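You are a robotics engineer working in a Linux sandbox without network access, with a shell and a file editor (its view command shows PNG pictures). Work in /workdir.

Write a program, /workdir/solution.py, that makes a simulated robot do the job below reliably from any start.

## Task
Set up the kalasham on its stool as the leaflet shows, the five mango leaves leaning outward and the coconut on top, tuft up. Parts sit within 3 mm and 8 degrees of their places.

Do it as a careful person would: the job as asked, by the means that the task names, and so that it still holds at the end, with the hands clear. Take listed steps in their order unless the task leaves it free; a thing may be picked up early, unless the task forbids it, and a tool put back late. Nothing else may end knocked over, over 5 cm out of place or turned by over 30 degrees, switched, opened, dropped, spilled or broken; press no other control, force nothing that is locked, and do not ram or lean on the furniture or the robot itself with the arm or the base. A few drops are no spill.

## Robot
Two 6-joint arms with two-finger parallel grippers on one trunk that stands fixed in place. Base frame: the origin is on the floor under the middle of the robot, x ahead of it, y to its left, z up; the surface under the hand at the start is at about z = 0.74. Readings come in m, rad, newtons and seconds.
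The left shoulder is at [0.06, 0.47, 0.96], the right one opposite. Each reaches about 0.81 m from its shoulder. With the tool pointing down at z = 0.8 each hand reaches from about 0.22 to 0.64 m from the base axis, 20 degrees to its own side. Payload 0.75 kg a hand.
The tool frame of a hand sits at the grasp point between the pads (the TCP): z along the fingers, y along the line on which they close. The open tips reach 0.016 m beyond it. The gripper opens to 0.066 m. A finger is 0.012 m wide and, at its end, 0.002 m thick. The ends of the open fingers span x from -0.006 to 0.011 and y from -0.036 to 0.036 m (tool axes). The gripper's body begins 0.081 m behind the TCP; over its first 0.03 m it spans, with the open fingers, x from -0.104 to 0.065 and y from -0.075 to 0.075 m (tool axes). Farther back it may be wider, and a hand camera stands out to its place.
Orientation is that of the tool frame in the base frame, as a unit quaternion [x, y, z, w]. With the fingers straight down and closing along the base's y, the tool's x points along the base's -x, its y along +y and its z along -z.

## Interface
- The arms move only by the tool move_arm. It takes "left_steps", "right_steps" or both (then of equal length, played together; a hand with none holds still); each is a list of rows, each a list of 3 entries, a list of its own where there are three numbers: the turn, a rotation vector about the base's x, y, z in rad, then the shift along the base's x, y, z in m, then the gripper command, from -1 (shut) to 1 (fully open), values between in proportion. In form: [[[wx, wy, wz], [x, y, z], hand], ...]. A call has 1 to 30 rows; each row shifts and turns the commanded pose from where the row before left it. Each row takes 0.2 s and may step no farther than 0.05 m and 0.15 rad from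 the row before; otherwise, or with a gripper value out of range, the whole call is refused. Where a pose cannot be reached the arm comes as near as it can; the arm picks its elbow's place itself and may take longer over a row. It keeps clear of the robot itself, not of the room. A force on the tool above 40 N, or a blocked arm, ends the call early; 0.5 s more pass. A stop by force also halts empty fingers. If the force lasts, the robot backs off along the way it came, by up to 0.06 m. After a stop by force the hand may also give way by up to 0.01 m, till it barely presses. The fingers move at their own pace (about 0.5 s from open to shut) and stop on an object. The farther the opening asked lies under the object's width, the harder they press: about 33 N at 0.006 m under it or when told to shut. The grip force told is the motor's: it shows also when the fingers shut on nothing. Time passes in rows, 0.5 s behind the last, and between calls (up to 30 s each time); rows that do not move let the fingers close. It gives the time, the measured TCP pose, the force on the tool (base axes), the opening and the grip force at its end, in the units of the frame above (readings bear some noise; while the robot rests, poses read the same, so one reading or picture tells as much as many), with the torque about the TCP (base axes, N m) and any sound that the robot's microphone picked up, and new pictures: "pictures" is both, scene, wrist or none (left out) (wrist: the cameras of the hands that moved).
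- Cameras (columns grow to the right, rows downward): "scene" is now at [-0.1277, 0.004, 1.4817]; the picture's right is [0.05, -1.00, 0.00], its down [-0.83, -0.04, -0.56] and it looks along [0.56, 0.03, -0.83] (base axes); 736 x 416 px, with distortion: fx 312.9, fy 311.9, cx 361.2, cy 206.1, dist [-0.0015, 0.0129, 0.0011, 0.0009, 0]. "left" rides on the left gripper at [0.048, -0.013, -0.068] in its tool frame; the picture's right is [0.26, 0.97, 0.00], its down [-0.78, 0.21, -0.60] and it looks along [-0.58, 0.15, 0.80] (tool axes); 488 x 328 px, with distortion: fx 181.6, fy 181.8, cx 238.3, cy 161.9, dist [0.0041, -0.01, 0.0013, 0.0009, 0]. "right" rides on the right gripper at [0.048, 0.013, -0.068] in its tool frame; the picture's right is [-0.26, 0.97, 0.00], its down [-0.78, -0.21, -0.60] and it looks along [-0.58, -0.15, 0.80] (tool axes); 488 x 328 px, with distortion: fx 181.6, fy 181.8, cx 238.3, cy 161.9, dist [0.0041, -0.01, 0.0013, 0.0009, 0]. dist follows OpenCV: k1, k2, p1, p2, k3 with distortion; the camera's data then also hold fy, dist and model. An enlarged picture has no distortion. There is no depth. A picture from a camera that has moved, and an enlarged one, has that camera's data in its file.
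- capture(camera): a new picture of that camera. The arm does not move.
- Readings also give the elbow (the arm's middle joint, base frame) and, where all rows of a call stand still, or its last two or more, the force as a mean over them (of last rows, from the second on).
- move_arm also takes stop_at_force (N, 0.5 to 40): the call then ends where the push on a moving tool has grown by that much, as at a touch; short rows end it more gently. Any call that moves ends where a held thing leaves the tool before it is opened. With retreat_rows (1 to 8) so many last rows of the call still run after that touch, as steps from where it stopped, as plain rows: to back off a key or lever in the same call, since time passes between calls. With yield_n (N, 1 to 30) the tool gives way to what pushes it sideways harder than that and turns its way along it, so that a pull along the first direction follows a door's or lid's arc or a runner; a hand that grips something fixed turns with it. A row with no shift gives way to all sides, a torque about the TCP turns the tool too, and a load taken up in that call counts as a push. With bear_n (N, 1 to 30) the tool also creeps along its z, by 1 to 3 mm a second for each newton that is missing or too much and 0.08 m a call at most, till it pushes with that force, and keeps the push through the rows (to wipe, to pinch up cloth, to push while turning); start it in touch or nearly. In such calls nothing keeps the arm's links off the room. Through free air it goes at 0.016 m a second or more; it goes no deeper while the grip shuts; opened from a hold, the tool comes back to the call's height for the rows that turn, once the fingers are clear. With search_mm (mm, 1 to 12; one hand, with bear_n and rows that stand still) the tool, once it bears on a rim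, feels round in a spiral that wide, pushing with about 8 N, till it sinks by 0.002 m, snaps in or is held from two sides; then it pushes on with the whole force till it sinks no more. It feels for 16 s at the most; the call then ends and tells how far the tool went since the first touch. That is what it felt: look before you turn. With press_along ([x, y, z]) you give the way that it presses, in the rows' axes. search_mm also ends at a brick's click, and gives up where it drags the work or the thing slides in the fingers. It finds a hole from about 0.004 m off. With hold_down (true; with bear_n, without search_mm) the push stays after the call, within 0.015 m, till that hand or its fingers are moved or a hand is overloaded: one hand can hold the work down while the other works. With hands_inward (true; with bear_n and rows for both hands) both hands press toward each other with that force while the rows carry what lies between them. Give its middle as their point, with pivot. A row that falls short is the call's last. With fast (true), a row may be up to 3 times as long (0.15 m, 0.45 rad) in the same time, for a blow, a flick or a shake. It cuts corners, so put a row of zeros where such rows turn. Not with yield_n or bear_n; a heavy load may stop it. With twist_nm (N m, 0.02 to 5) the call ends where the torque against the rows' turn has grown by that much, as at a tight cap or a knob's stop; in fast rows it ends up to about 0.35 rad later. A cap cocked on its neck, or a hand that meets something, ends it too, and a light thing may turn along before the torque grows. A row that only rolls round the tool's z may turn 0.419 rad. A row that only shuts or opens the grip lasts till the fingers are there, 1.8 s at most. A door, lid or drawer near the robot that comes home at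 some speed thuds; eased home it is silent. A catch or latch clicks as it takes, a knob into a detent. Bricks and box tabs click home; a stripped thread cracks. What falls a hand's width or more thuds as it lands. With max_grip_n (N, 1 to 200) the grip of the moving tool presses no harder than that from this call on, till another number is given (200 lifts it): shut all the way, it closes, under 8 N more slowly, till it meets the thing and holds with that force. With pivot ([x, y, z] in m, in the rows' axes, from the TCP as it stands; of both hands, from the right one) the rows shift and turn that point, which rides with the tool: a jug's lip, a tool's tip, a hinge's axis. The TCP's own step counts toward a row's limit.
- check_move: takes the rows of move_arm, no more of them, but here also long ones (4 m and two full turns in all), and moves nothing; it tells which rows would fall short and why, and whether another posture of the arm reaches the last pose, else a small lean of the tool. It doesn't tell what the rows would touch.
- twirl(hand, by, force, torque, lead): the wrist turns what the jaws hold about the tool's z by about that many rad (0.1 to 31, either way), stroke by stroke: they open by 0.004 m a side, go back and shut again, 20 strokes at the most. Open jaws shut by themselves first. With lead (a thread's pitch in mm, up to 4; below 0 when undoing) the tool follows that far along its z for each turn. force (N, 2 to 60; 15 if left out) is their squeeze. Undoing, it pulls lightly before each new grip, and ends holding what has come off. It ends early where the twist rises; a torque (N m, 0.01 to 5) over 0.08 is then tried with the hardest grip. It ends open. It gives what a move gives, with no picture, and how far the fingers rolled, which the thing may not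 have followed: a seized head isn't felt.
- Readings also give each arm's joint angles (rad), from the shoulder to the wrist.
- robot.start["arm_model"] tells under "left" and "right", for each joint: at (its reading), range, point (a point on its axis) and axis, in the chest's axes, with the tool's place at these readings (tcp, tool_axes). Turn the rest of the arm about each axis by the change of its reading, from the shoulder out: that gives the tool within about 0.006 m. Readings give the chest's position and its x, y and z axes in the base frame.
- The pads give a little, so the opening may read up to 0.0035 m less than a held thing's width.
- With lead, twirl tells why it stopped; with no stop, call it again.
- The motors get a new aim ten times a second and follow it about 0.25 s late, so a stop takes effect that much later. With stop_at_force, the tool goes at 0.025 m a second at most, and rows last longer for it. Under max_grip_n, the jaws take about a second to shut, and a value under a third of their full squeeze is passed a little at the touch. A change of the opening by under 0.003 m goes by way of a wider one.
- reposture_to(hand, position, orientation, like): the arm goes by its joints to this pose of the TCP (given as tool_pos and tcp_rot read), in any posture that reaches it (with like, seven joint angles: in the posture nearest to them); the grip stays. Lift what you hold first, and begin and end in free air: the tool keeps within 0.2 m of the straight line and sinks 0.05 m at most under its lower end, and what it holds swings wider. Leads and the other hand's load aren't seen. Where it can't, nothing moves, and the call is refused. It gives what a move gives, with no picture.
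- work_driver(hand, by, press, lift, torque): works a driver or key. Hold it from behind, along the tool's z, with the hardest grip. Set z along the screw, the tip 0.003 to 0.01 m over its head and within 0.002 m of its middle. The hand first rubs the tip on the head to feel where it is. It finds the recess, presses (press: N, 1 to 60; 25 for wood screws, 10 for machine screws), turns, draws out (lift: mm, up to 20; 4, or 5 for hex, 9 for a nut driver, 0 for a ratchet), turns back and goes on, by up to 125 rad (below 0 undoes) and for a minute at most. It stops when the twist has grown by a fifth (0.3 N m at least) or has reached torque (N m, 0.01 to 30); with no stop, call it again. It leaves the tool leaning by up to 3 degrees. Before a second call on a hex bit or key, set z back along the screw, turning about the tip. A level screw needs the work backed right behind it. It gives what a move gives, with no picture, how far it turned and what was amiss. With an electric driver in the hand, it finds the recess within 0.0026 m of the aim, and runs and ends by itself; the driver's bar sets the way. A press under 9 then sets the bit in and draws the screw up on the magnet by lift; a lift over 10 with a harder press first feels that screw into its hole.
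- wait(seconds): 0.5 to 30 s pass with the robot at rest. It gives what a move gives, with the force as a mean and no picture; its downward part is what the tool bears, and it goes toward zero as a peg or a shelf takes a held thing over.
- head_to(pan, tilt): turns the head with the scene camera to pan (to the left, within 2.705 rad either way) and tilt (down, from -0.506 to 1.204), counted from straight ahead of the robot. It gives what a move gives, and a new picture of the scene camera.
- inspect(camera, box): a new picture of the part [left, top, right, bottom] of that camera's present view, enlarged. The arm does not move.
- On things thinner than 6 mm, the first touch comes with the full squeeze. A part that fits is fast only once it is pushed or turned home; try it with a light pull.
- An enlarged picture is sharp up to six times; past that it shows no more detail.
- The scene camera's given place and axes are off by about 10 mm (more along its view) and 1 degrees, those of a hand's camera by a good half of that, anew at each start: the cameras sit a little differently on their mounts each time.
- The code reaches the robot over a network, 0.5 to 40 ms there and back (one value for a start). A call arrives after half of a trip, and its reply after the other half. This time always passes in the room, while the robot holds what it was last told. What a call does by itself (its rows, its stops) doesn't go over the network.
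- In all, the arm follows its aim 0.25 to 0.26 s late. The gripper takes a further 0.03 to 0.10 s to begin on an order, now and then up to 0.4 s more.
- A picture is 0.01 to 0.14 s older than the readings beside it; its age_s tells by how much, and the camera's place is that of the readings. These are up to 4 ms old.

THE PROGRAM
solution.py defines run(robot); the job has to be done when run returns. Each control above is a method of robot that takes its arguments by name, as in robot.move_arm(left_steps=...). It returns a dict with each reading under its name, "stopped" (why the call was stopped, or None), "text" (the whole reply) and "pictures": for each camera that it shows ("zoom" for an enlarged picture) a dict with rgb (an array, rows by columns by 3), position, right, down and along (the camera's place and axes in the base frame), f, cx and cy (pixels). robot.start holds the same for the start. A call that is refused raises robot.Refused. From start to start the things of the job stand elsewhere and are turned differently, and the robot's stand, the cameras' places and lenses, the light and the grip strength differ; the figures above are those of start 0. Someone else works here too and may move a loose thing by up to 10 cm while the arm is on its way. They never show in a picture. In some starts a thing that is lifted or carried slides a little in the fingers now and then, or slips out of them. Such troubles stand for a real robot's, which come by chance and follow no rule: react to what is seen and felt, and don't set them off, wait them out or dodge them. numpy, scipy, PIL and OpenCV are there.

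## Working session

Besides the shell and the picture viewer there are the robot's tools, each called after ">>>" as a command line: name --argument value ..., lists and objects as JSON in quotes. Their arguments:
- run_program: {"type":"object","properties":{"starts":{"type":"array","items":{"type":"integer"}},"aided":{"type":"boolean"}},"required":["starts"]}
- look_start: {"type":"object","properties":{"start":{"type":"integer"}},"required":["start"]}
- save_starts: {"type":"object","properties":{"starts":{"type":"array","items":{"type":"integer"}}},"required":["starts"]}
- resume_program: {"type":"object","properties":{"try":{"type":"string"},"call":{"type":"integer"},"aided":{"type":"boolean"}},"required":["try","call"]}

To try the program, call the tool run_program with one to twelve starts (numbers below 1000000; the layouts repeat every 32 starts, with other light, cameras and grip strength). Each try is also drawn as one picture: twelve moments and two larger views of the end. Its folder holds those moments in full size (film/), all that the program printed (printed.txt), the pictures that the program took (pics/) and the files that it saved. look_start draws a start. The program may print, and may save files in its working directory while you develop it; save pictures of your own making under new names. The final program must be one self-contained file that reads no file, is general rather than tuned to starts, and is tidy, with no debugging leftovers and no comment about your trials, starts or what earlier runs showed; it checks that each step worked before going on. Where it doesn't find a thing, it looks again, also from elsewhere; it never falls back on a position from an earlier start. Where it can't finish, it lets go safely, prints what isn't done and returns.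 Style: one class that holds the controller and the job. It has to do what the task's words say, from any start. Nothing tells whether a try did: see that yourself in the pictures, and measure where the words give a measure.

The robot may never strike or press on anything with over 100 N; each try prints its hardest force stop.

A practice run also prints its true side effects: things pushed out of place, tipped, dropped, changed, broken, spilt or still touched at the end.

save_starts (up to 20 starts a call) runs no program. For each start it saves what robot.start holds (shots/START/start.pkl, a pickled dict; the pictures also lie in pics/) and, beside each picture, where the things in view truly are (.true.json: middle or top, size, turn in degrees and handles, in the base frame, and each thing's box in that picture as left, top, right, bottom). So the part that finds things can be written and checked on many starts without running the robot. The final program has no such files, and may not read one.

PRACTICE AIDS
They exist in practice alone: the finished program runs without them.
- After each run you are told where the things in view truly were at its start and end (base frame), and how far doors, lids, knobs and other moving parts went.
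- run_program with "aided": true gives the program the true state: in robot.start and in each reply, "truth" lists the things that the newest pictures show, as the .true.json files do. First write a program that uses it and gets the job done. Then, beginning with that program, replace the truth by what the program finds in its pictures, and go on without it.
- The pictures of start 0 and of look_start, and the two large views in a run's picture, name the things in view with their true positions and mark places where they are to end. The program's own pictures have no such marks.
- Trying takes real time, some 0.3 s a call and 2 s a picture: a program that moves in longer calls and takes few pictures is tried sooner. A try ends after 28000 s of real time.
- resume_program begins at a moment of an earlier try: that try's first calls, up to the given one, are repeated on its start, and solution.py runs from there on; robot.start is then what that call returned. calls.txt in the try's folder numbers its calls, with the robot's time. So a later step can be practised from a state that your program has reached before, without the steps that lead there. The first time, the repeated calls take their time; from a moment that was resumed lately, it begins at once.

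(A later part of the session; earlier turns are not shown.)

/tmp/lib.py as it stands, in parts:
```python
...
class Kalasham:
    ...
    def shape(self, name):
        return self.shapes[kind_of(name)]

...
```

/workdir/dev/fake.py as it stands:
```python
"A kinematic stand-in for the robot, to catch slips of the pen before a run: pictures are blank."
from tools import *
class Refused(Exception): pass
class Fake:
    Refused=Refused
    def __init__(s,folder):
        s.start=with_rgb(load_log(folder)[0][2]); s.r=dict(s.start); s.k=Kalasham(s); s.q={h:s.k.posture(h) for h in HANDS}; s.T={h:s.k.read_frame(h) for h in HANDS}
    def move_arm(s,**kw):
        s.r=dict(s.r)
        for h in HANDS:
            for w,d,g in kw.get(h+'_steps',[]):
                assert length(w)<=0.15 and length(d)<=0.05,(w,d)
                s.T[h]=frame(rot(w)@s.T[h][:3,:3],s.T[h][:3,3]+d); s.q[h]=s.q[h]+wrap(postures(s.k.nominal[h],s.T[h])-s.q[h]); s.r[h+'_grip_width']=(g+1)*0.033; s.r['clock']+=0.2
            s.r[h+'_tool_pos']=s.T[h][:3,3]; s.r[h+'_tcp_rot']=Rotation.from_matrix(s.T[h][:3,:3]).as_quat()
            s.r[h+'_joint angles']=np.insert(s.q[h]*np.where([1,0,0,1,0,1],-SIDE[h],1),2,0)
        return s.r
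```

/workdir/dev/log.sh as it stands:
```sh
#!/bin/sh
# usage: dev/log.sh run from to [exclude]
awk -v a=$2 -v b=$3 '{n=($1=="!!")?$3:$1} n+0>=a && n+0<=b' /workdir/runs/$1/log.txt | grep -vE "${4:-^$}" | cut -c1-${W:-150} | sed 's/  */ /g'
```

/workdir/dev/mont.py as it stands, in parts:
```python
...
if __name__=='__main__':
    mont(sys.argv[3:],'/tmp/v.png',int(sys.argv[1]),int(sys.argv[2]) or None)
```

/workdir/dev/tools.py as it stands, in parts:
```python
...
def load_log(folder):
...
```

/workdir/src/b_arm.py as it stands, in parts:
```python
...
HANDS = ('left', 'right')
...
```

```bash
cd /workdir; dev/log.sh 030_start138 418 550 "settle|posts|fit (collar|pot|stool|marig)|misfit (coll|pot|marig)"; ls runs/030_start138/fits | awk -F_ '$1>=418 && $1<=475' | tr '\n' ' '; sed -n '440,452p' runs/030_start138/calls.txt | cut -c1-150
```

```text
 418 845s fit leaf1 0.64 0.88/52 0.76/83 0.54/75 moved 3.7mm 3.2° err[-1 3 -2] tilt 3/4
 418 845s misfit leaf1 [ 0.5 0.7 -1.8] 3.3°
 418 845s SEATED leaf1 
 423 862s see leaf right ['leaf2 0.81 err[ 0 -1 -1] tilt 59/58']
 423 862s approach right leaf2 w2 tip [20. 4. 53.] cost 2.9
 426 871s fit leaf2 0.81 0.79/65 0.94/102 moved 1.0mm 0.2° err[ 0 -1 0] tilt 59/58
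 426 871s approach right leaf2 w2 tip [20. 4. 53.] cost 1.7
 429 874s fit leaf2 0.78 0.68/64 0.94/102 moved 1.1mm 0.1° err[0 0 1] tilt 58/58
 435 887s grip right miss [-0.2 -0.3 0.9] -> [0.1 0.5 1.8] w 2.2 F 30.1 lean 50
 438 890s load leaf2 0.60 0.63/18 0.66/90 tries 1 shift [ 2.1 -0.4 0.5] turn [-2. 1. 5.] w 2.1 err[-2 -2 1] tilt 60/59
 440 898s place right leaf2
 444 907s fit leaf2 0.27 0.53/56 0.37/78 moved 1.8mm 1.2° err[ 0 -10 1] tilt 1/1
 444 907s SETBACK Setback: the leaf and the collar cannot be made out together.
 444 907s review
!! call 449 None ['heard: thud, thud, thud, thud']
 456 951s fit leaf3 0.61 0.84/89 0.37/42 0.72/42 moved 2.1mm 2.1° err[-4 0 1] tilt 2/5
 456 951s misfit leaf3 [ 1.6 -0.7 -0.3] 2.2°
 456 951s fit leaf5 0.67 0.85/86 0.65/44 0.72/70 moved 3.2mm 4.0° err[-1 0 0] tilt 4/4
 456 951s misfit leaf5 [-0.3 1.3 1.1] 4.4°
 456 951s fit leaf1 0.76 0.93/56 0.81/46 0.76/40 moved 2.3mm 3.4° err[-2 2 0] tilt 3/4
 456 951s misfit leaf1 [-1.5 1. 0.9] 3.5°
 456 951s reviewed ['ring', 'pot', 'marigold', 'collar', 'leaf3', 'leaf5', 'leaf1']
 459 963s see leaf right ['leaf2 0.83 err[-1 -1 0] tilt 65/66']
 459 963s approach right leaf2 w8 tip [ 3. 0. 17.] cost 1.9
 462 972s fit leaf2 0.74 0.84/81 0.78/68 moved 2.1mm 1.7° err[ 1 -1 2] tilt 66/66
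 469 987s grip right miss [-0.7 1.5 -0.2] -> [-0.1 2.2 0.2] w 6.8 F 30.5 lean 32
 472 990s load leaf2 0.84 0.96/40 0.91/51 tries 1 shift [2.7 0.2 1.5] turn [-5. 1. 6.] w 6.7 err[ 0 0 -1] tilt 64/65
 472 990s pass right
!! call 473 stopped in row 19 (right hand): the held thing left the tool; the commanded pose is now the measured one []
 473 995s SETBACK Setback: the right arm stopped: stopped in row 19 (right hand): the held thing left the tool; the commanded pose is now the measure
 473 995s review
 482 1022s fit leaf3 0.63 0.83/88 0.34/42 0.78/44 moved 2.2mm 2.1° err[-4 0 1] tilt 2/5
 482 1022s misfit leaf3 [ 1.5 -0.4 -0.8] 2.2°
 482 1022s fit leaf5 0.67 0.81/88 0.55/25 0.73/22 moved 2.8mm 1.0° err[-2 0 1] tilt 0/4
 482 1022s misfit leaf5 [ 1.5 1.5 -0.8] 2.6°
 482 1022s fit leaf1 0.74 0.89/54 0.65/42 0.88/73 moved 2.6mm 2.3° err[-1 2 -1] tilt 2/4
 482 1022s misfit leaf1 [ 0.3 0.2 -0.8] 2.3°
 482 1022s reviewed ['ring', 'pot', 'marigold', 'collar', 'leaf3', 'leaf5', 'leaf1']
 491 1022s see leaf scene ['leaf2 0.78 err[-1 0 1] tilt 131/129']
 494 1038s see leaf right ['leaf2 0.83 err[0 0 0] tilt 130/129']
 494 1038s approach right leaf2 w8 tip [-4. 0. 11.] cost 3.2
 497 1047s fit leaf2 0.78 0.94/46 0.83/82 moved 1.2mm 1.3° err[1 0 1] tilt 130/129
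 502 1062s grip right miss [0.2 0.5 0.3] -> [1.3 1. 0.3] w 7.2 F 29.0 lean 21
 505 1064s load leaf2 0.37 0.42/46 0.42/50 tries 9 shift [ 4.4 -0.1 2. ] turn [ -1. -31. 2.] w 7.2 err[ 0 -15 -1] tilt 130/129
 508 1073s load leaf2 0.42 0.58/47 0.41/56 tries 9 shift [ 1. -0.9 0.1] turn [ -1. -15. 8.] w 7.2 err[ -6 -11 -8] tilt 107/106
 511 1078s load leaf2 0.41 0.48/48 0.40/44 tries 9 shift [ 2.5 -0.2 1.7] turn [-2. -9. 4.] w 7.2 err[ 6 -13 -7] tilt 146/145
 514 1090s grip right miss [0.8 1.1 2.9] -> [-0.4 0.6 -0.4] w 24.0 F 0.0 lean 21
 515 1092s SETBACK Setback: the leaf is not in the hand as it should be.
 515 1092s review
 523 1116s fit leaf3 0.78 0.86/89 0.90/34 0.79/38 moved 3.7mm 3.8° err[-3 0 0] tilt 3/5
 523 1116s misfit leaf3 [ 0.4 -0.1 -0.1] 3.9°
 523 1116s fit leaf5 0.72 0.77/88 1.00/6 0.80/57 moved 3.3mm 3.1° err[-2 -1 0] tilt 3/4
 523 1116s misfit leaf5 [-0.3 0.8 -0.3] 3.1°
 523 1116s fit leaf1 0.77 0.85/55 0.83/30 0.82/31 moved 3.4mm 4.1° err[-1 1 0] tilt 5/6
 523 1116s misfit leaf1 [-0.1 0.2 0.2] 4.1°
 523 1116s reviewed ['ring', 'pot', 'marigold', 'collar', 'leaf3', 'leaf5', 'leaf1']
 526 1130s see leaf right ['leaf2 0.81 err[ 0 -1 0] tilt 130/129']
 526 1130s approach right leaf2 w8 tip [-4. 0. 10.] cost 2.9
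 529 1138s fit leaf2 0.76 0.89/49 0.82/78 moved 0.7mm 0.3° err[ 0 -1 0] tilt 130/129
 534 1148s grip right miss [ 0.5 0.2 -0. ] -> [0.2 1.2 0.1] w 7.1 F 30.4 lean 25
 537 1151s load leaf2 0.15 0.25/12 0.71/10 tries 9 shift [ 0.9 -0.1 0.2] turn [ 0. 55. -1.] w 1.9 err[-16 -37 12] tilt 129/128
 541 1160s load leaf2 0.19 0.23/6 0.75/25 tries 9 shift [ 1.7 0.4 -1.8] turn [ 3. 51. 4.] w 1.5 err[-28 -27 -22] tilt 108/107
 544 1166s load leaf2 0.17 0.28/36 0.40/29 tries 9 shift [1.2 0. 2.8] turn [ 1. -51. 0.] w 1.5 err[-10 -21 -37] tilt 86/86
 547 1177s grip right miss [1.7 2.5 5.3] -> [-0.3 1.2 2.4] w 23.8 F 0.0 lean 25
 548 1178s SETBACK Setback: the leaf is not in the hand as it should be.
 548 1178s review
0418_leaf1.jpg 0423_seeleaf.jpg 0426_leaf2.jpg 0429_leaf2.jpg 0438_load.jpg 0444_leaf2.jpg 0447_stool.jpg 0456_collar.jpg 0456_leaf1.jpg 0456_leaf3.jpg 0456_leaf5.jpg 0456_marigold.jpg 0456_pot.jpg 0459_seeleaf.jpg 0462_leaf2.jpg 0472_load.jpg 0475_stool.jpg 440 897.8 s move_arm
441 901.6 s move_arm
442 901.6 s inspect
443 906.9 s move_arm
444 906.9 s inspect
445 914.6 s move_arm
446 918.6 s move_arm
447 918.7 s inspect
448 921.5 s inspect
449 928.2 s move_arm
450 930.1 s move_arm
451 930.1 s inspect
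452 936.9 s move_arm
```

```bash
cd /workdir; dev/log.sh 030_start155 55 70 "settle|posts|fit |misfit" | grep leaf | cut -c1-200;  W=220 dev/log.sh 030_start155 293 305 "settle|posts|fit |misfit"; W=200 dev/log.sh 030_start155 436 590 "settle|posts|fit (collar|pot|stool|marig|leaf[123])|misfit|review"; cat dev/p3.py
```

```text
 56 133s see leaf scene ['leaf1 0.91 err[ 0 -3 0] tilt 64/64', 'leaf2 0.85 err[ 0 -2 0] tilt 58/58', 'leaf3 0.87 err[ 2 -1 0] tilt 66/66', 'lea
 293 562s SEATED collar [ 0.2 -0.6]
 299 585s see leaf right ['leaf4 0.73 err[-2 2 6] tilt 70/75']
 299 585s SETBACK Setback: there is no way to grasp the leaf.
 299 585s review
 305 606s reviewed ['ring', 'pot', 'marigold', 'collar']
 436 875s SEATED leaf2 
 441 897s see leaf right ['leaf4 0.75 err[1 4 3] tilt 73/75']
 442 907s approach left leaf4 w8 tip [5. 0. 8.] cost 2.3
 445 913s fit leaf4 0.65 0.77/83 0.00/0 moved 2.2mm 2.1° err[0 5 1] tilt 75/75
 445 913s SETBACK Setback: there is no way to grasp the leaf.
 456 953s see leaf right ['leaf4 0.70 err[-4 4 7] tilt 69/75']
 456 953s SETBACK Setback: there is no way to grasp the leaf.
 467 994s see leaf right ['leaf4 0.70 err[-1 3 7] tilt 71/75']
 467 994s SETBACK Setback: there is no way to grasp the leaf.
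 477 1024s fit ring 0.76 0.85/23 0.84/28 0.00/0 moved 0.4mm 0.9° err[-1 1 1] tilt 1/0
 480 1047s see leaf right ['leaf4 0.74 err[0 0 7] tilt 72/75']
 481 1056s approach left leaf4 w8 tip [5. 0. 8.] cost 2.3
 484 1062s fit leaf4 0.78 0.92/92 0.00/0 moved 7.8mm 1.9° err[ 0 2 -1] tilt 74/75
 484 1062s SETBACK Setback: there is no way to grasp the leaf.
 495 1102s see leaf right ['leaf4 0.74 err[0 3 2] tilt 76/75']
 495 1102s SETBACK Setback: there is no way to grasp the leaf.
 506 1152s see leaf right ['leaf4 0.80 err[2 3 4] tilt 79/75']
 507 1161s approach left leaf4 w8 tip [ 4. 0. 10.] cost 1.7
 510 1166s fit leaf4 0.45 0.80/59 0.00/0 moved 3.9mm 4.1° err[2 3 4] tilt 79/75
 510 1166s SETBACK Setback: the leaf is not where it was.
 521 1205s see leaf right ['leaf4 0.81 err[1 2 6] tilt 77/75']
 522 1212s approach left leaf4 w8 tip [ 4. 0. 10.] cost 1.7
 525 1218s fit leaf4 0.47 0.79/62 0.00/0 moved 5.6mm 2.5° err[1 3 0] tilt 74/75
 525 1218s SETBACK Setback: there is no way to grasp the leaf.
 536 1254s see leaf right ['leaf4 0.74 err[1 3 1] tilt 77/75']
 537 1263s approach left leaf4 w8 tip [ 4. 0. 10.] cost 1.7
 540 1268s fit leaf4 0.46 0.80/64 0.00/0 moved 1.0mm 3.2° err[0 4 0] tilt 74/75
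 540 1268s SETBACK Setback: there is no way to grasp the leaf.
 548 1290s fit ring 0.63 0.95/17 0.69/16 0.26/15 moved 0.9mm 1.2° err[-3 1 1] tilt 1/0
 551 1307s see leaf right ['leaf4 0.77 err[0 4 1] tilt 76/75']
 551 1307s SETBACK Setback: there is no way to grasp the leaf.
 562 1356s see leaf right ['leaf4 0.71 err[1 0 4] tilt 77/75']
 563 1369s approach left leaf4 w8 tip [ 4. 0. 10.] cost 1.7
 566 1376s fit leaf4 0.52 0.78/60 0.00/0 moved 4.4mm 3.6° err[1 2 0] tilt 74/75
 566 1376s SETBACK Setback: there is no way to grasp the leaf.
 577 1419s see leaf right ['leaf4 0.71 err[-3 3 7] tilt 68/75']
 577 1419s approach right leaf4 w2 tip [43. -5. 75.] cost 1.3
 580 1428s fit leaf4 0.64 0.75/70 0.00/0 moved 1.6mm 0.7° err[-2 2 6] tilt 68/75
 585 1439s grip right miss [-1.2 -0.1 -1.2] -> [-0.5 0.4 -0.2] w 0.0 F 25.3 lean 43
 586 1440s grip right miss [-0.5 0.4 -0.2] -> [-0.7 0.2 -1. ] w 17.9 F 0.0 lean 43
 587 1443s SETBACK Setback: the fingers shut to 0 mm instead of 2.
 588 1447s END Not in place: leaf4, leaf5, coconut.
 588 1447s cpu 414.26204928199996
"tells why a leaf cannot be grasped at a snapshot"
from snap import *
def why(k,name):
    T=k.at[name]; g=askew(k.shapes['leaf'],k.grasps['leaf'],T); tools=T@g['at']; m=k.middle(name); txt=''
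    for h in HANDS:
        sh=k.arm[h]['shoulder']
        if length((m-sh)[:2])>.8: continue
        q=postures(k.arm[h],np.stack([back(tools,f) for f in (0,.01,.025,.06)],1)); ok=slack(q).min(1)>0.04
        axis=carry(T,k.shapes['leaf']['spine'][-1])-T[:3,3]
        txt+='\n  %s dist %.3f dir %.0f reach %d'%(h,length((m-sh)[:2]),wrap(bearing(axis)-bearing(m-sh))/DEG,ok.sum())
        if not ok.any(): continue
        F={x:np.min([k.clearance(h,q[ok,i],[(k.shape(x),k.at[x])],g['opening'][ok]) for i in range(4)],0) for x in k.at}
        tot=np.min(list(F.values()),0)
        for i in np.argsort(-tot)[:4]: txt+='\n      w%.0f lean %.0f tip %s '%(g['width'][ok][i]*1000,angle(tools[ok][i,:3,2],-UP)/DEG,(carry(g['at'][ok][i],FINGERTIP)*1000).round())+' '.join('%s %.1f'%(x,F[x][i]*1000) for x in F if F[x][i]<.001)
    return '%s at %s tilt %.0f roll %.0f'%(name,m.round(3),angle(T[:3,2],UP)/DEG,np.arcsin(T[2,1])/DEG)+txt
if __name__=='__main__':
    for a in sys.argv[1:]:
        run,n=a.split(':'); f=[x for x in snaps(run,'*review') if int(os.path.basename(x)[:4])>=int(n)][0]; k,_=restore(f,False)
        for name in [x for x in LEAVES if x in k.at and x not in k.done]: print(a,why(k,name))
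        print('leaflet',k.at['leaflet'][:3,3],'board',k.at['board'][:3,3])
```

```bash
cd /workdir; export OMP_NUM_THREADS=1 OPENBLAS_NUM_THREADS=1; cat dev/mont.py; cat > dev/stack.py <<'E'
"stacks fit overlays in rows, as they are: stack.py width files"
import sys,cv2,numpy as np,os
W=int(sys.argv[1]); rows=[[]]
for f in sys.argv[2:]:
    im=cv2.imread(f); k=min(300/im.shape[0],1); im=cv2.resize(im,None,fx=k,fy=k,interpolation=cv2.INTER_AREA)
    cv2.putText(im,os.path.basename(f)[:-4],(3,14),0,.45,(0,255,255),1)
    if sum(x.shape[1] for x in rows[-1])+im.shape[1]>W: rows.append([])
    rows[-1].append(im)
out=[]
for r in rows:
    h=max(x.shape[0] for x in r); r=np.hstack([np.pad(x,((0,h-x.shape[0]),(0,0),(0,0))) for x in r]); out.append(np.pad(r,((0,0),(0,W-r.shape[1]),(0,0))))
cv2.imwrite('/tmp/v.png',np.vstack(out))
E
F=runs/030_start138/fits; G=runs/030_start155/fits; python3 dev/stack.py 1200 $F/0438_load.jpg $F/0444_leaf2.jpg $F/0505_load.jpg $F/0537_load.jpg $G/0441_seeleaf.jpg $G/0445_leaf4.jpg $G/0577_seeleaf.jpg $G/0580_leaf4.jpg; python3 dev/p3.py 030_start155:445 030_start155:484; dev/log.sh 030_start138 548 770 "settle|posts|fit (collar|pot|stool|marig|leaf[135])|misfit (coll|pot|marig|leaf[135])"
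```

```text
import sys, cv2, numpy as np, glob, os
def mont(files,out,cols=3,w=None):
    ims=[cv2.imread(f) if isinstance(f,str) else f for f in files]
    w=w or ims[0].shape[1]
    ims=[cv2.resize(i,(w,int(i.shape[0]*w/i.shape[1])),interpolation=cv2.INTER_AREA) if i.shape[1]!=w else i.copy() for i in ims]
    H=max(i.shape[0] for i in ims)
    o=[]
    for f,i in zip(files,ims):
        i=np.vstack([i,np.zeros((H-i.shape[0],w,3),np.uint8)])
        if isinstance(f,str): cv2.putText(i,os.path.basename(f)[:-4],(4,14),0,0.45,(0,255,255),1)
        o.append(i)
    while len(o)%cols: o.append(np.zeros_like(o[0]))
    cv2.imwrite(out,np.vstack([np.hstack(o[k:k+cols]) for k in range(0,len(o),cols)]))
if __name__=='__main__':
    mont(sys.argv[3:],'/tmp/v.png',int(sys.argv[1]),int(sys.argv[2]) or None)
030_start155:445 leaf4 at [ 0.612 -0.004  0.748] tilt 75 roll -52
  left dist 0.727 dir -21 reach 35
      w8 lean 53 tip [ 4.  0. 10.] board -5.6 stool -3.2
      w3 lean 48 tip [ 0.  5. 22.] board -1.5 stool -5.5 pot -10.0 marigold -2.4
      w3 lean 48 tip [ 0.  5. 22.] board -4.3 stool 0.6 pot -10.8 marigold -1.5
      w8 lean 34 tip [5. 0. 8.] board -2.0 pot -10.8 marigold -9.9 collar -4.5 leaf3 -6.1
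  right dist 0.724 dir -101 reach 1
      w2 lean 63 tip [42. -5. 74.] board -13.1 table -22.7 stool -19.6 pot -12.2 marigold -10.3
leaflet [ 0.66  -0.048  0.74 ] board [ 0.454 -0.007  0.749]
030_start155:484 leaf4 at [ 0.611 -0.006  0.748] tilt 74 roll -51
  left dist 0.728 dir -19 reach 29
      w8 lean 54 tip [ 4.  0. 10.] board -8.3 table 0.7 stool -5.8 pot 0.1
      w8 lean 54 tip [ 4.  0. 10.] board -12.0 table -9.0 stool -5.8 pot -0.5
      w2 lean 42 tip [ 7. -4. 36.] stool -0.4 pot -10.9 marigold -12.1 collar -8.8
      w2 lean 42 tip [ 7. -4. 36.] stool -0.4 pot -12.0 marigold -12.8 collar -8.2 leaf3 -8.1
  right dist 0.722 dir -100 reach 3
      w2 lean 56 tip [19. -5. 52.] board -10.5 table -1.5 stool -15.5 pot -10.5 marigold -2.0
      w2 lean 64 tip [42. -5. 74.] board -13.3 table -22.7 stool -20.8 ring -1.0 pot -11.6 marigold -15.6 collar -9.5 leaf2 0.1
      w2 lean 64 tip [42. -5. 74.] board -13.5 table -24.2 stool -15.1 ring -0.5 pot -12.0 marigold -8.5
leaflet [ 0.66  -0.048  0.74 ] board [ 0.454 -0.007  0.749]
 548 1178s SETBACK Setback: the leaf is not in the hand as it should be.
 548 1178s review
 568 1212s fit ring 0.82 0.86/24 0.88/32 0.00/0 moved 0.8mm 0.7° err[-1 -1 0] tilt 1/0
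 568 1212s misfit ring [-0.2 -0.7 -0.1] 0.7°
 568 1212s reviewed ['ring', 'pot', 'marigold', 'collar', 'leaf3', 'leaf5', 'leaf1']
 571 1225s see leaf right ['leaf2 0.86 err[ 0 0 -1] tilt 131/129']
 571 1225s approach right leaf2 w8 tip [-5. 0. 8.] cost 1.9
 575 1240s fit leaf2 0.80 0.84/67 0.95/79 moved 0.9mm 0.5° err[ 0 -1 0] tilt 130/129
 581 1253s grip right miss [-0.4 0.7 0.1] -> [1.2 0.7 0.2] w 7.5 F 31.0 lean 28
 584 1256s load leaf2 0.02 0.00/0 0.12/14 tries 9 shift [-0. 0. 0.] turn [ 0. 18. -0.] w 7.5 err[-4 -8 -1] tilt 130/128
 587 1262s load leaf2 0.57 0.00/0 0.94/27 tries 3 shift [-3.7 -0.5 -1.3] turn [-3. -0. 4.] w 7.5 err[-5 -1 -3] tilt 130/131
 587 1262s pass right
 588 1267s approach left leaf2 w2 tip [16. -4. 48.] cost 0.3
 591 1272s fit leaf2 0.65 0.76/39 0.00/0 moved 2.4mm 2.0° err[-1 1 0] tilt 89/88
 596 1282s grip left miss [0.8 0.1 1. ] -> [ 1.4 0.9 -0.4] w 2.6 F 30.2 lean 38
 597 1285s grip right miss [-0.9 2.9 0.1] -> [-1. 1.8 0.2] w 18.8 F 0.0 lean 44
 601 1291s load leaf2 0.75 0.92/6 0.83/77 tries 1 shift [0.1 0.4 1.4] turn [ 1. -2. 2.] w 2.3 err[ 0 0 -1] tilt 91/90
 602 1298s place left leaf2
 606 1307s fit leaf2 0.82 0.00/0 0.92/80 moved 2.2mm 1.4° err[-1 0 -1] tilt 3/2
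 610 1313s fit leaf2 0.80 0.00/0 0.89/80 moved 0.7mm 0.5° err[-2 1 -1] tilt 1/1
 613 1316s fit leaf2 0.83 0.00/0 0.91/73 moved 1.1mm 0.7° err[-2 1 -3] tilt 1/2
 613 1316s misfit leaf2 [-0.5 1. 10.5] 0.6°
 618 1323s fit leaf2 0.83 0.00/0 0.91/78 moved 0.1mm 0.1° err[-3 2 -3] tilt 1/2
 621 1327s fit leaf2 0.86 0.00/0 0.94/74 moved 0.6mm 0.8° err[-3 2 -3] tilt 1/2
 621 1327s misfit leaf2 [ 0.2 -1.9 11.3] 0.4°
 626 1335s fit leaf2 0.83 0.00/0 0.90/78 moved 0.1mm 0.3° err[-3 2 -2] tilt 1/2
 631 1342s fit leaf2 0.83 0.00/0 0.91/79 moved 0.2mm 0.3° err[-3 2 -2] tilt 1/2
 634 1346s fit leaf2 0.85 0.00/0 0.93/75 moved 0.3mm 0.4° err[-4 3 -2] tilt 2/2
 634 1346s misfit leaf2 [ 0.6 0.4 10.5] 1.1°
 642 1360s fit leaf2 0.82 0.00/0 0.90/80 moved 0.2mm 0.4° err[-3 2 -3] tilt 1/2
 645 1364s fit leaf2 0.85 0.00/0 0.93/74 moved 0.4mm 0.5° err[-3 3 -3] tilt 2/2
 645 1364s misfit leaf2 [-1.3 0.4 10. ] 1.1°
 649 1369s fit leaf2 0.83 0.00/0 0.91/80 moved 0.2mm 0.3° err[-3 2 -3] tilt 1/3
 652 1373s fit leaf2 0.86 0.00/0 0.95/70 moved 0.6mm 0.4° err[-4 2 -4] tilt 1/2
 652 1373s misfit leaf2 [-3.3 -1.5 -0.5] 0.9°
 656 1378s fit leaf2 0.83 0.00/0 0.91/80 moved 0.5mm 0.3° err[-3 2 -3] tilt 1/3
 659 1382s fit leaf2 0.86 0.00/0 0.94/62 moved 0.5mm 0.2° err[-3 2 -3] tilt 2/2
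 659 1382s misfit leaf2 [-2.3 -0.9 -1.5] 1.1°
 661 1386s grip left miss [-2.2 -1.3 0.8] -> [-2.2 -0.8 -1.3] w 12.3 F 0.0 lean 60
 664 1387s fit leaf2 0.05 0.66/26 0.21/99 moved 6.5mm 8.4° err[20 14 1] tilt 1/34
 664 1387s NOT SEATED leaf2 
 664 1387s SETBACK Setback: the leaf does not sit well.
 664 1387s review
!! call 665 None ['heard: thud']
 673 1419s fit leaf2 0.04 0.39/63 0.29/43 0.28/63 moved 3.2mm 4.9° err[-88 25 0] tilt 1/4
 678 1452s fit leaf2 0.08 0.30/66 0.40/78 moved 7.1mm 2.0° err[-88 25 0] tilt 1/4
 682 1468s fit leaf2 0.04 0.41/68 0.29/87 moved 4.0mm 2.2° err[-88 25 0] tilt 1/4
 682 1468s reviewed ['ring', 'pot', 'marigold', 'collar', 'leaf3', 'leaf5', 'leaf1']
 691 1468s see leaf scene ['leaf2 0.79 err[-2 2 2] tilt 125/129']
 694 1481s see leaf left ['leaf2 0.72 err[-1 1 1] tilt 131/129']
 694 1481s approach left leaf2 w8 tip [-3. 0. 11.] cost 1.5
 697 1487s fit leaf2 0.76 0.88/62 0.81/62 moved 1.4mm 1.6° err[0 1 0] tilt 130/129
 702 1497s grip left miss [ 1.5 -0.3 -0.1] -> [ 1. -0.8 -0.1] w 7.0 F 29.7 lean 21
!! call 703 stopped in row 8 (left hand): the held thing left the tool; the commanded pose is now the measured one []
 704 1501s grip left miss [0. 0. 0.] -> [-0.1 0.2 -0.5] w 24.1 F 0.1 lean 21
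 705 1503s SETBACK Setback: the left arm stopped: stopped in row 8 (left hand): the held thing left the tool; the commanded pose is now the measured o
 705 1503s review
 713 1525s reviewed ['ring', 'pot', 'marigold', 'collar', 'leaf3', 'leaf5', 'leaf1']
 716 1539s see leaf left ['leaf2 0.68 err[1 1 0] tilt 129/129']
 716 1539s approach left leaf2 w8 tip [-0. 0. 12.] cost 1.9
 720 1556s fit leaf2 0.61 0.69/71 0.74/62 moved 1.5mm 1.2° err[ 1 0 -1] tilt 130/129
 726 1569s grip left miss [ 0.7 -1.9 0.9] -> [ 2. -2.5 1.5] w 7.0 F 30.2 lean 50
 729 1572s load leaf2 0.82 0.00/0 0.97/38 tries 1 shift [ 1.6 -0.2 -1.4] turn [ 0. -1. 0.] w 7.0 err[0 0 1] tilt 129/129
 729 1572s pass left
 730 1577s approach right leaf2 w2 tip [19. -6. 51.] cost 0.3
 734 1586s fit leaf2 0.88 0.98/40 0.99/27 moved 1.8mm 1.1° err[-1 0 -1] tilt 140/140
 739 1597s grip right miss [-0. 1. 0.] -> [ 0.1 1.3 -0.2] w 2.3 F 30.5 lean 70
 740 1598s grip left miss [-0. -0.8 -1.1] -> [ 0.1 -1.5 -0.5] w 19.1 F 0.1 lean 40
 744 1604s load leaf2 0.68 0.73/33 0.98/37 tries 1 shift [-1.7 0.2 -0.1] turn [-1. -0. 1.] w 2.3 err[ 0 1 -1] tilt 141/142
 746 1615s place right leaf2
 751 1625s fit leaf2 0.70 0.86/22 0.78/62 moved 2.6mm 1.1° err[-1 -1 0] tilt 2/1
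 757 1635s fit leaf2 0.73 0.95/23 0.76/62 moved 0.4mm 0.2° err[-1 -1 0] tilt 1/1
 760 1638s fit leaf2 0.74 0.96/23 0.77/44 moved 0.3mm 0.3° err[-1 -1 0] tilt 0/2
 760 1638s misfit leaf2 [-0.4 0.7 1.5] 0.4°
 762 1642s grip right miss [0.5 0.6 3.9] -> [0.4 0.7 3.9] w 12.1 F 0.1 lean 89
 765 1645s fit leaf2 0.73 0.91/50 0.75/44 moved 2.4mm 2.3° err[ 0 -2 -1] tilt 2/4
 765 1645s misfit leaf2 [-0.4 0.3 0.4] 2.2°
 765 1645s SEATED leaf2 
```

View /tmp/v.png

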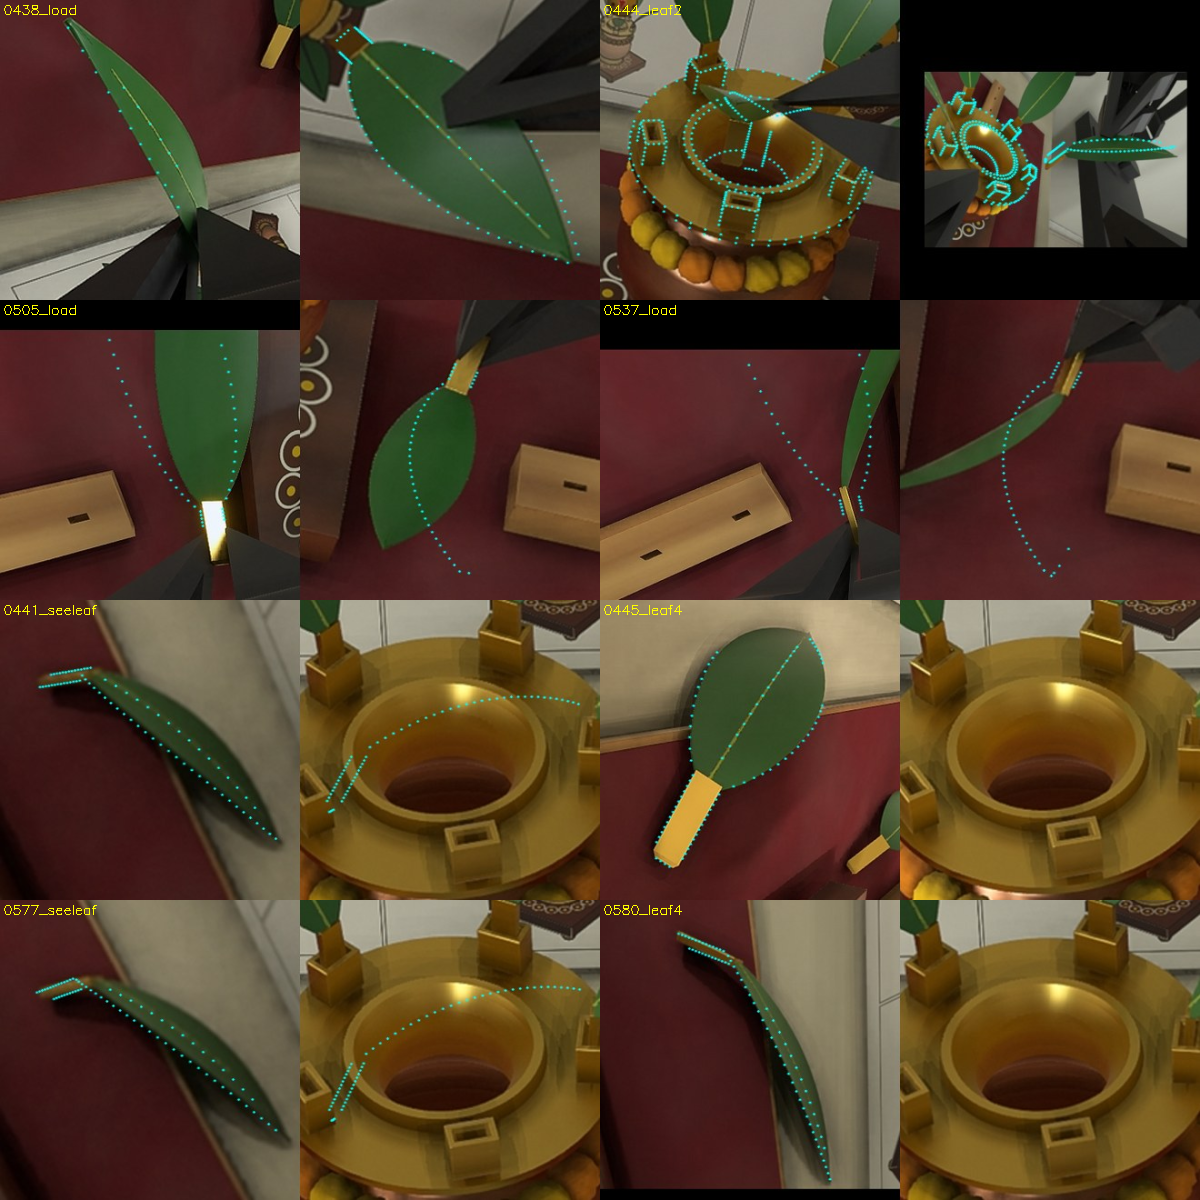

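```bash
cd /workdir; export OMP_NUM_THREADS=1 OPENBLAS_NUM_THREADS=1; ls -l --time-style=full-iso runs/030_*/log.txt | cut -c30-; cat > /tmp/w.py <<'E'
import sys; sys.path.insert(0,'/workdir/dev')
from snap import *
L=load_log('/workdir/runs/030_start138')
for n in list(range(435,452))+[472,473,702,703]:
    name,kw,r=L[n]
    if name=='move_arm':
        h='left' if 'left_steps' in kw else 'right'
        print(n,h,'grip cmd',round(kw[h+'_steps'][-1][2],2),'w L %.1f R %.1f'%(r['left_grip_width']*1000,r['right_grip_width']*1000),r[h+'_finger_force'],np.round(r[h+'_tool_pos'],3),r['stopped'])
E
python3 /tmp/w.py; sed -n 1,200p dev/p1.py | cut -c1-200; W=170 dev/log.sh 030_start154 416 480 "settle|posts|fit (collar|pot|stool|marig|ring|leaf[1235])|misfit"
```

```text
1 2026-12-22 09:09:26.713512878 +0000 runs/030_start129/log.txt
5 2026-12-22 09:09:57.807946438 +0000 runs/030_start131/log.txt
2 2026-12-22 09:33:26.140267943 +0000 runs/030_start138/log.txt
4 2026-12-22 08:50:51.356884671 +0000 runs/030_start151/log.txt
3 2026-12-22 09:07:11.836804361 +0000 runs/030_start154/log.txt
4 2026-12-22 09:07:27.829753051 +0000 runs/030_start155/log.txt
435 right grip cmd -1.0 w L 65.9 R 2.2 30.1 [ 0.627 -0.245  0.774] None
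436 right grip cmd -1.0 w L 65.9 R 2.1 29.6 [ 0.627 -0.244  0.832] None
439 right grip cmd -1.0 w L 65.9 R 0.2 30.7 [ 0.458 -0.029  0.998] None
440 right grip cmd -1.0 w L 65.9 R 0.2 29.7 [ 0.458 -0.029  0.997] None
441 right grip cmd -1.0 w L 65.9 R 0.2 29.6 [ 0.455 -0.029  0.978] None
443 left grip cmd 1.0 w L 65.9 R 0.2 0.1 [0.508 0.092 0.953] None
445 left grip cmd 1.0 w L 65.9 R 0.2 0.0 [0.362 0.439 1.152] None
446 right grip cmd -1.0 w L 65.9 R 0.2 29.8 [ 0.359 -0.44   1.151] None
449 right grip cmd 1.0 w L 65.9 R 65.6 0.0 [ 0.502 -0.133  0.96 ] None
450 right grip cmd 1.0 w L 65.9 R 65.6 0.0 [ 0.51  -0.131  0.918] None
473 right grip cmd -1.0 w L 65.9 R 0.0 24.0 [ 0.428 -0.116  0.85 ] stopped in row 19 (right hand): the held thing left the tool; the commanded pose is now the measured one
702 left grip cmd -1.0 w L 7.0 R 65.9 29.7 [0.425 0.205 0.771] None
703 left grip cmd -1.0 w L 0.0 R 65.9 23.4 [0.429 0.204 0.828] stopped in row 8 (left hand): the held thing left the tool; the commanded pose is now the measured one
"offline planning statistics on the 32 layouts (true poses; leaves: rolled by guess)"
from tools import *
import json
from fake import Fake
NAME=dict(ring='pot ring',pot='kalasham pot',marigold='marigold',collar='collar',coconut='coconut')
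def world(n):
    k=Kalasham(Fake('runs/011_start34')); t=json.load(open(glob.glob(f'shots/{n}/pics/*scene.true.json')[0]))['things']
    b=tr(t,'board')[0]; B=frame(spin(2,b['yaw']*DEG+np.pi/2),np.r_[b['centre'][:2],FELT]); st=tr(t,'stool')[0]
    k.at.update(board=B,table=B,wall=B,rack=B,stand=B@frame(p=(0.08,0.31,0.009)),leaflet=B@frame(spin(1,27*DEG),(0.22,0,-0.009)),stool=frame(spin(2,st['yaw']*DEG),np.r_[st['centre'][:2],STOOL_TOP]))
    rng=np.random.default_rng(n); ground=[(k.shapes[x],B) for x in('table','board','rack')]
    for name,s in NAME.items():
        x=tr(t,s)
        if not x: x=[dict(centre=[.6,.3,.8],yaw=0,tilt=0)]
        x=x[0]; R=spin(2,x['yaw']*DEG)@spin(1,x['tilt']*DEG); k.at[name]=frame(R,x['centre']-R@k.shapes[name]['middle'])
    for name,x in zip(LEAVES,tr(t,'mango')):
        roll=np.arccos(np.clip(np.cos(x['tilt']*DEG)/np.cos(54.6*DEG),-1,1))*rng.choice([-1,1])
        R=spin(2,x['yaw']*DEG)@(spin(0,roll)@spin(1,54.6*DEG) if x['tilt']>20 else np.eye(3)); T=frame(R,x['centre']-R@k.shapes['leaf']['middle'])
        k.at[name]=lowered(k.shapes['leaf'],T,-UP,ground) if x['tilt']>20 else T
    real=pickle.load(open('/workdir/dev/worlds.pkl','rb'))[n]; guess=[k.at[x] for x in LEAVES if x in k.at]; mid=k.shapes['leaf']['middle']; k.at=dict(real)
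    for x in LEAVES:
        if x not in k.at: k.at[x]=max(guess,key=lambda T:min(length(carry(T,mid)-k.middle(o)) for o in LEAVES if o in k.at))
    for h in HANDS: k.wanted[h]=rest_posture(h)
    return k
def one(n):
    k=world(n); txt='%2d '%n; t0=time.process_time()
    for name in PARTS:
        k.relays.clear()
        if name in LEAVES: name=k.easiest([x for x in LEAVES if x not in k.done])
        c,h,g=k.best_grasp(name,k.at[name]); txt+='%s '%(name[:3] if name not in LEAVES else 'L'+name[-1])
        if h is None: txt+='NOPICK '; seat=k.next_seats(name)[0]
        else:
            txt+='%s%.1f'%(h[0],c)+('w' if name in LEAVES and g['width']>.02 else 's' if name in LEAVES and g['width']>.0025 else 'f' if name=='pot' and g['width']<.02 else '')+('/%.0f'%(angle(g['at']
            for it in range(3):
                p=k.placing(h,name,g['holds'][None],np.array([g['width']]))[0]
                if p.min()<np.inf: break
                k.held[h]=(name,inverse(g['holds'])); k.reply=dict(k.reply,**{h+'_grip_width':g['width']})
                if name in LEAVES:
                    m=k.meeting(h); k.held[h]=None
                    if m is None: txt+='>NOMEET'; break
                    h=OTHER[h]; g=m[1]; txt+='>'+h[0]
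                else:
                    T=k.spare_place(h); k.held[h]=None
                    if T is None: txt+='>NOSPOT'; break
                    c,h,g=k.best_grasp(name,T); txt+='>%s%.1f'%(h[0],c)
            txt+='(%.1f) '%p.min(); seat=k.next_seats(name)[p.argmin()]
        k.at[name]=seat; k.done.append(name)
    print(txt+'%.0fs'%(time.process_time()-t0),flush=True)
if __name__=='__main__':
    cv2.setNumThreads(1)
    from multiprocessing import Pool
    Pool(2).map(one,[int(a) for a in sys.argv[1:]] or range(32),1)
 416 842s SEATED leaf1 
 422 860s see leaf right ['leaf4 0.81 err[0 0 1] tilt 57/58']
 422 860s approach right leaf4 w2 tip [19. 0. 51.] cost 1.2
 425 869s fit leaf4 0.74 0.84/74 0.85/70 moved 2.0mm 0.6° err[-1 -1 -1] tilt 58/58
 431 883s grip right miss [-0.2 -0.7 0.6] -> [1.2 0.2 1.3] w 0.6 F 33.0 lean 44
 432 885s grip right miss [1.2 0.2 1.3] -> [0.6 0.4 0.4] w 22.8 F 0.1 lean 44
 433 887s SETBACK Setback: the fingers shut to 1 mm instead of 2.
 433 887s review
 441 909s reviewed ['ring', 'pot', 'marigold', 'collar', 'leaf3', 'leaf2', 'leaf5', 'leaf1']
 444 931s see leaf right ['leaf4 0.82 err[1 0 0] tilt 57/58']
 444 931s approach right leaf4 w2 tip [ 9. 5. 39.] cost 2.5
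 447 938s fit leaf4 0.81 0.91/74 0.93/70 moved 1.9mm 0.5° err[ 0 -1 -1] tilt 58/58
 452 949s grip right miss [ 0.2 -0.1 0.5] -> [0.9 0.3 1.3] w 0.0 F 33.0 lean 44
 453 951s grip right miss [0.9 0.3 1.3] -> [1.4 0.8 1.4] w 22.4 F 0.1 lean 44
 454 953s SETBACK Setback: the fingers shut to 0 mm instead of 2.
 454 953s review
 463 979s reviewed ['ring', 'pot', 'marigold', 'collar', 'leaf3', 'leaf2', 'leaf5', 'leaf1']
 466 1000s see leaf right ['leaf4 0.83 err[1 0 1] tilt 57/58']
 466 1000s approach right leaf4 w2 tip [29. 5. 62.] cost 2.5
 469 1009s fit leaf4 0.81 0.93/74 0.91/70 moved 1.5mm 0.7° err[ 0 -1 0] tilt 58/58
 474 1020s grip right miss [ 0.6 0.5 -0.2] -> [1.2 0.9 0.5] w 1.4 F 33.0 lean 44
 477 1023s load leaf4 0.51 0.51/11 0.89/19 tries 9 shift [-0.8 -0.6 1. ] turn [-1. -3. -2.] w 1.2 err[ 0 -2 -1] tilt 66/62
 477 1023s pass right
 479 1036s approach left leaf4 w2 tip [ 8. 6. 37.] cost 0.1
```

```bash
cd /workdir; export OMP_NUM_THREADS=1 OPENBLAS_NUM_THREADS=1; grep -h "!! call" runs/02[2-9]_*/log.txt runs/030_*/log.txt | sed 's/!! call [0-9]* //; s/row [0-9]*//' | cut -c1-90 | sort | uniq -c; cat > /tmp/w.py <<'E'
import sys; sys.path.insert(0,'/workdir/dev')
from snap import *
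for f in sorted(glob.glob('/workdir/runs/02[6-9]_*')+glob.glob('/workdir/runs/030_*')):
    try: L=load_log(f)
    except Exception as e: continue
    for h in HANDS:
        rows=[(n,r[h+'_grip_width']*1000,r[h+'_finger_force'],r['stopped']) for n,(name,kw,r) in enumerate(L) if name=='move_arm' and h+'_steps' in kw and kw[h+'_steps'][-1][2]==-1]
        thin=[x for x in rows if x[1]<1.0]; ok=[x[2] for x in rows if 1.5<x[1]<3]
        if thin: print(f.split('/')[-1],h,'F at 1.5-3mm: %.0f'%np.median(ok or [0]),' '.join('%d:%.1f/%.0f%s'%(n,w,F,'!' if s else '') for n,w,F,s in thin)[:230])
E
python3 /tmp/w.py
```

```text
      3 None ['heard: thud']
      1 None ['heard: thud, thud, thud, thud']
      6 stopped in  (left hand): the held thing left the tool; the commanded pose is now the measu
      4 stopped in  (right hand): the held thing left the tool; the commanded pose is now the meas
026_start99 left F at 1.5-3mm: 0 202:0.0/20!
027_start121 left F at 1.5-3mm: 0 75:0.0/25!
028_start136 right F at 1.5-3mm: 33 230:0.6/33 233:0.6/33
028_start139 right F at 1.5-3mm: 20 65:0.0/22! 227:0.2/22!
028_start140 right F at 1.5-3mm: 33 423:0.9/33
028_start148 right F at 1.5-3mm: 33 276:0.9/33 280:0.9/33 370:0.4/33 371:0.4/33 374:0.3/33 375:0.0/33 383:0.0/26! 385:0.0/26
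028_start158 right F at 1.5-3mm: 21 281:0.9/21 284:0.9/21 397:0.9/22 398:0.9/21 405:0.9/21 406:0.9/21 412:0.9/21 418:0.9/21
029_start139 right F at 1.5-3mm: 29 183:0.5/29
029_start148 right F at 1.5-3mm: 33 84:0.0/33 97:0.9/33 98:0.8/33 101:0.8/33 173:0.5/32 189:0.8/33 192:0.8/33
029_start158 right F at 1.5-3mm: 21 89:0.1/16
030_start138 left F at 1.5-3mm: 30 703:0.0/23!
030_start138 right F at 1.5-3mm: 30 371:0.4/30 372:0.4/30 377:0.5/30 378:0.5/30 383:0.0/30 384:0.0/30 385:0.0/30 386:0.0/30 391:0.1/30 396:0.5/30 397:0.5/30 402:0.2/30 407:0.4/30 412:0.4/30 439:0.2/31 440:0.2/30 441:0.2/30 446:0.2/30 473:0.0/24! 474:0.0/24
030_start154 right F at 1.5-3mm: 33 372:0.5/33 375:0.5/33 376:0.5/33 377:0.5/33 378:0.5/32 384:0.5/33 385:0.5/33 386:0.5/33 387:0.5/33 388:0.5/33 393:0.5/33 394:0.5/33 399:0.5/33 400:0.5/32 405:0.5/33 410:0.5/33 431:0.6/33 452:0.0/33
030_start155 right F at 1.5-3mm: 33 585:0.0/25
```

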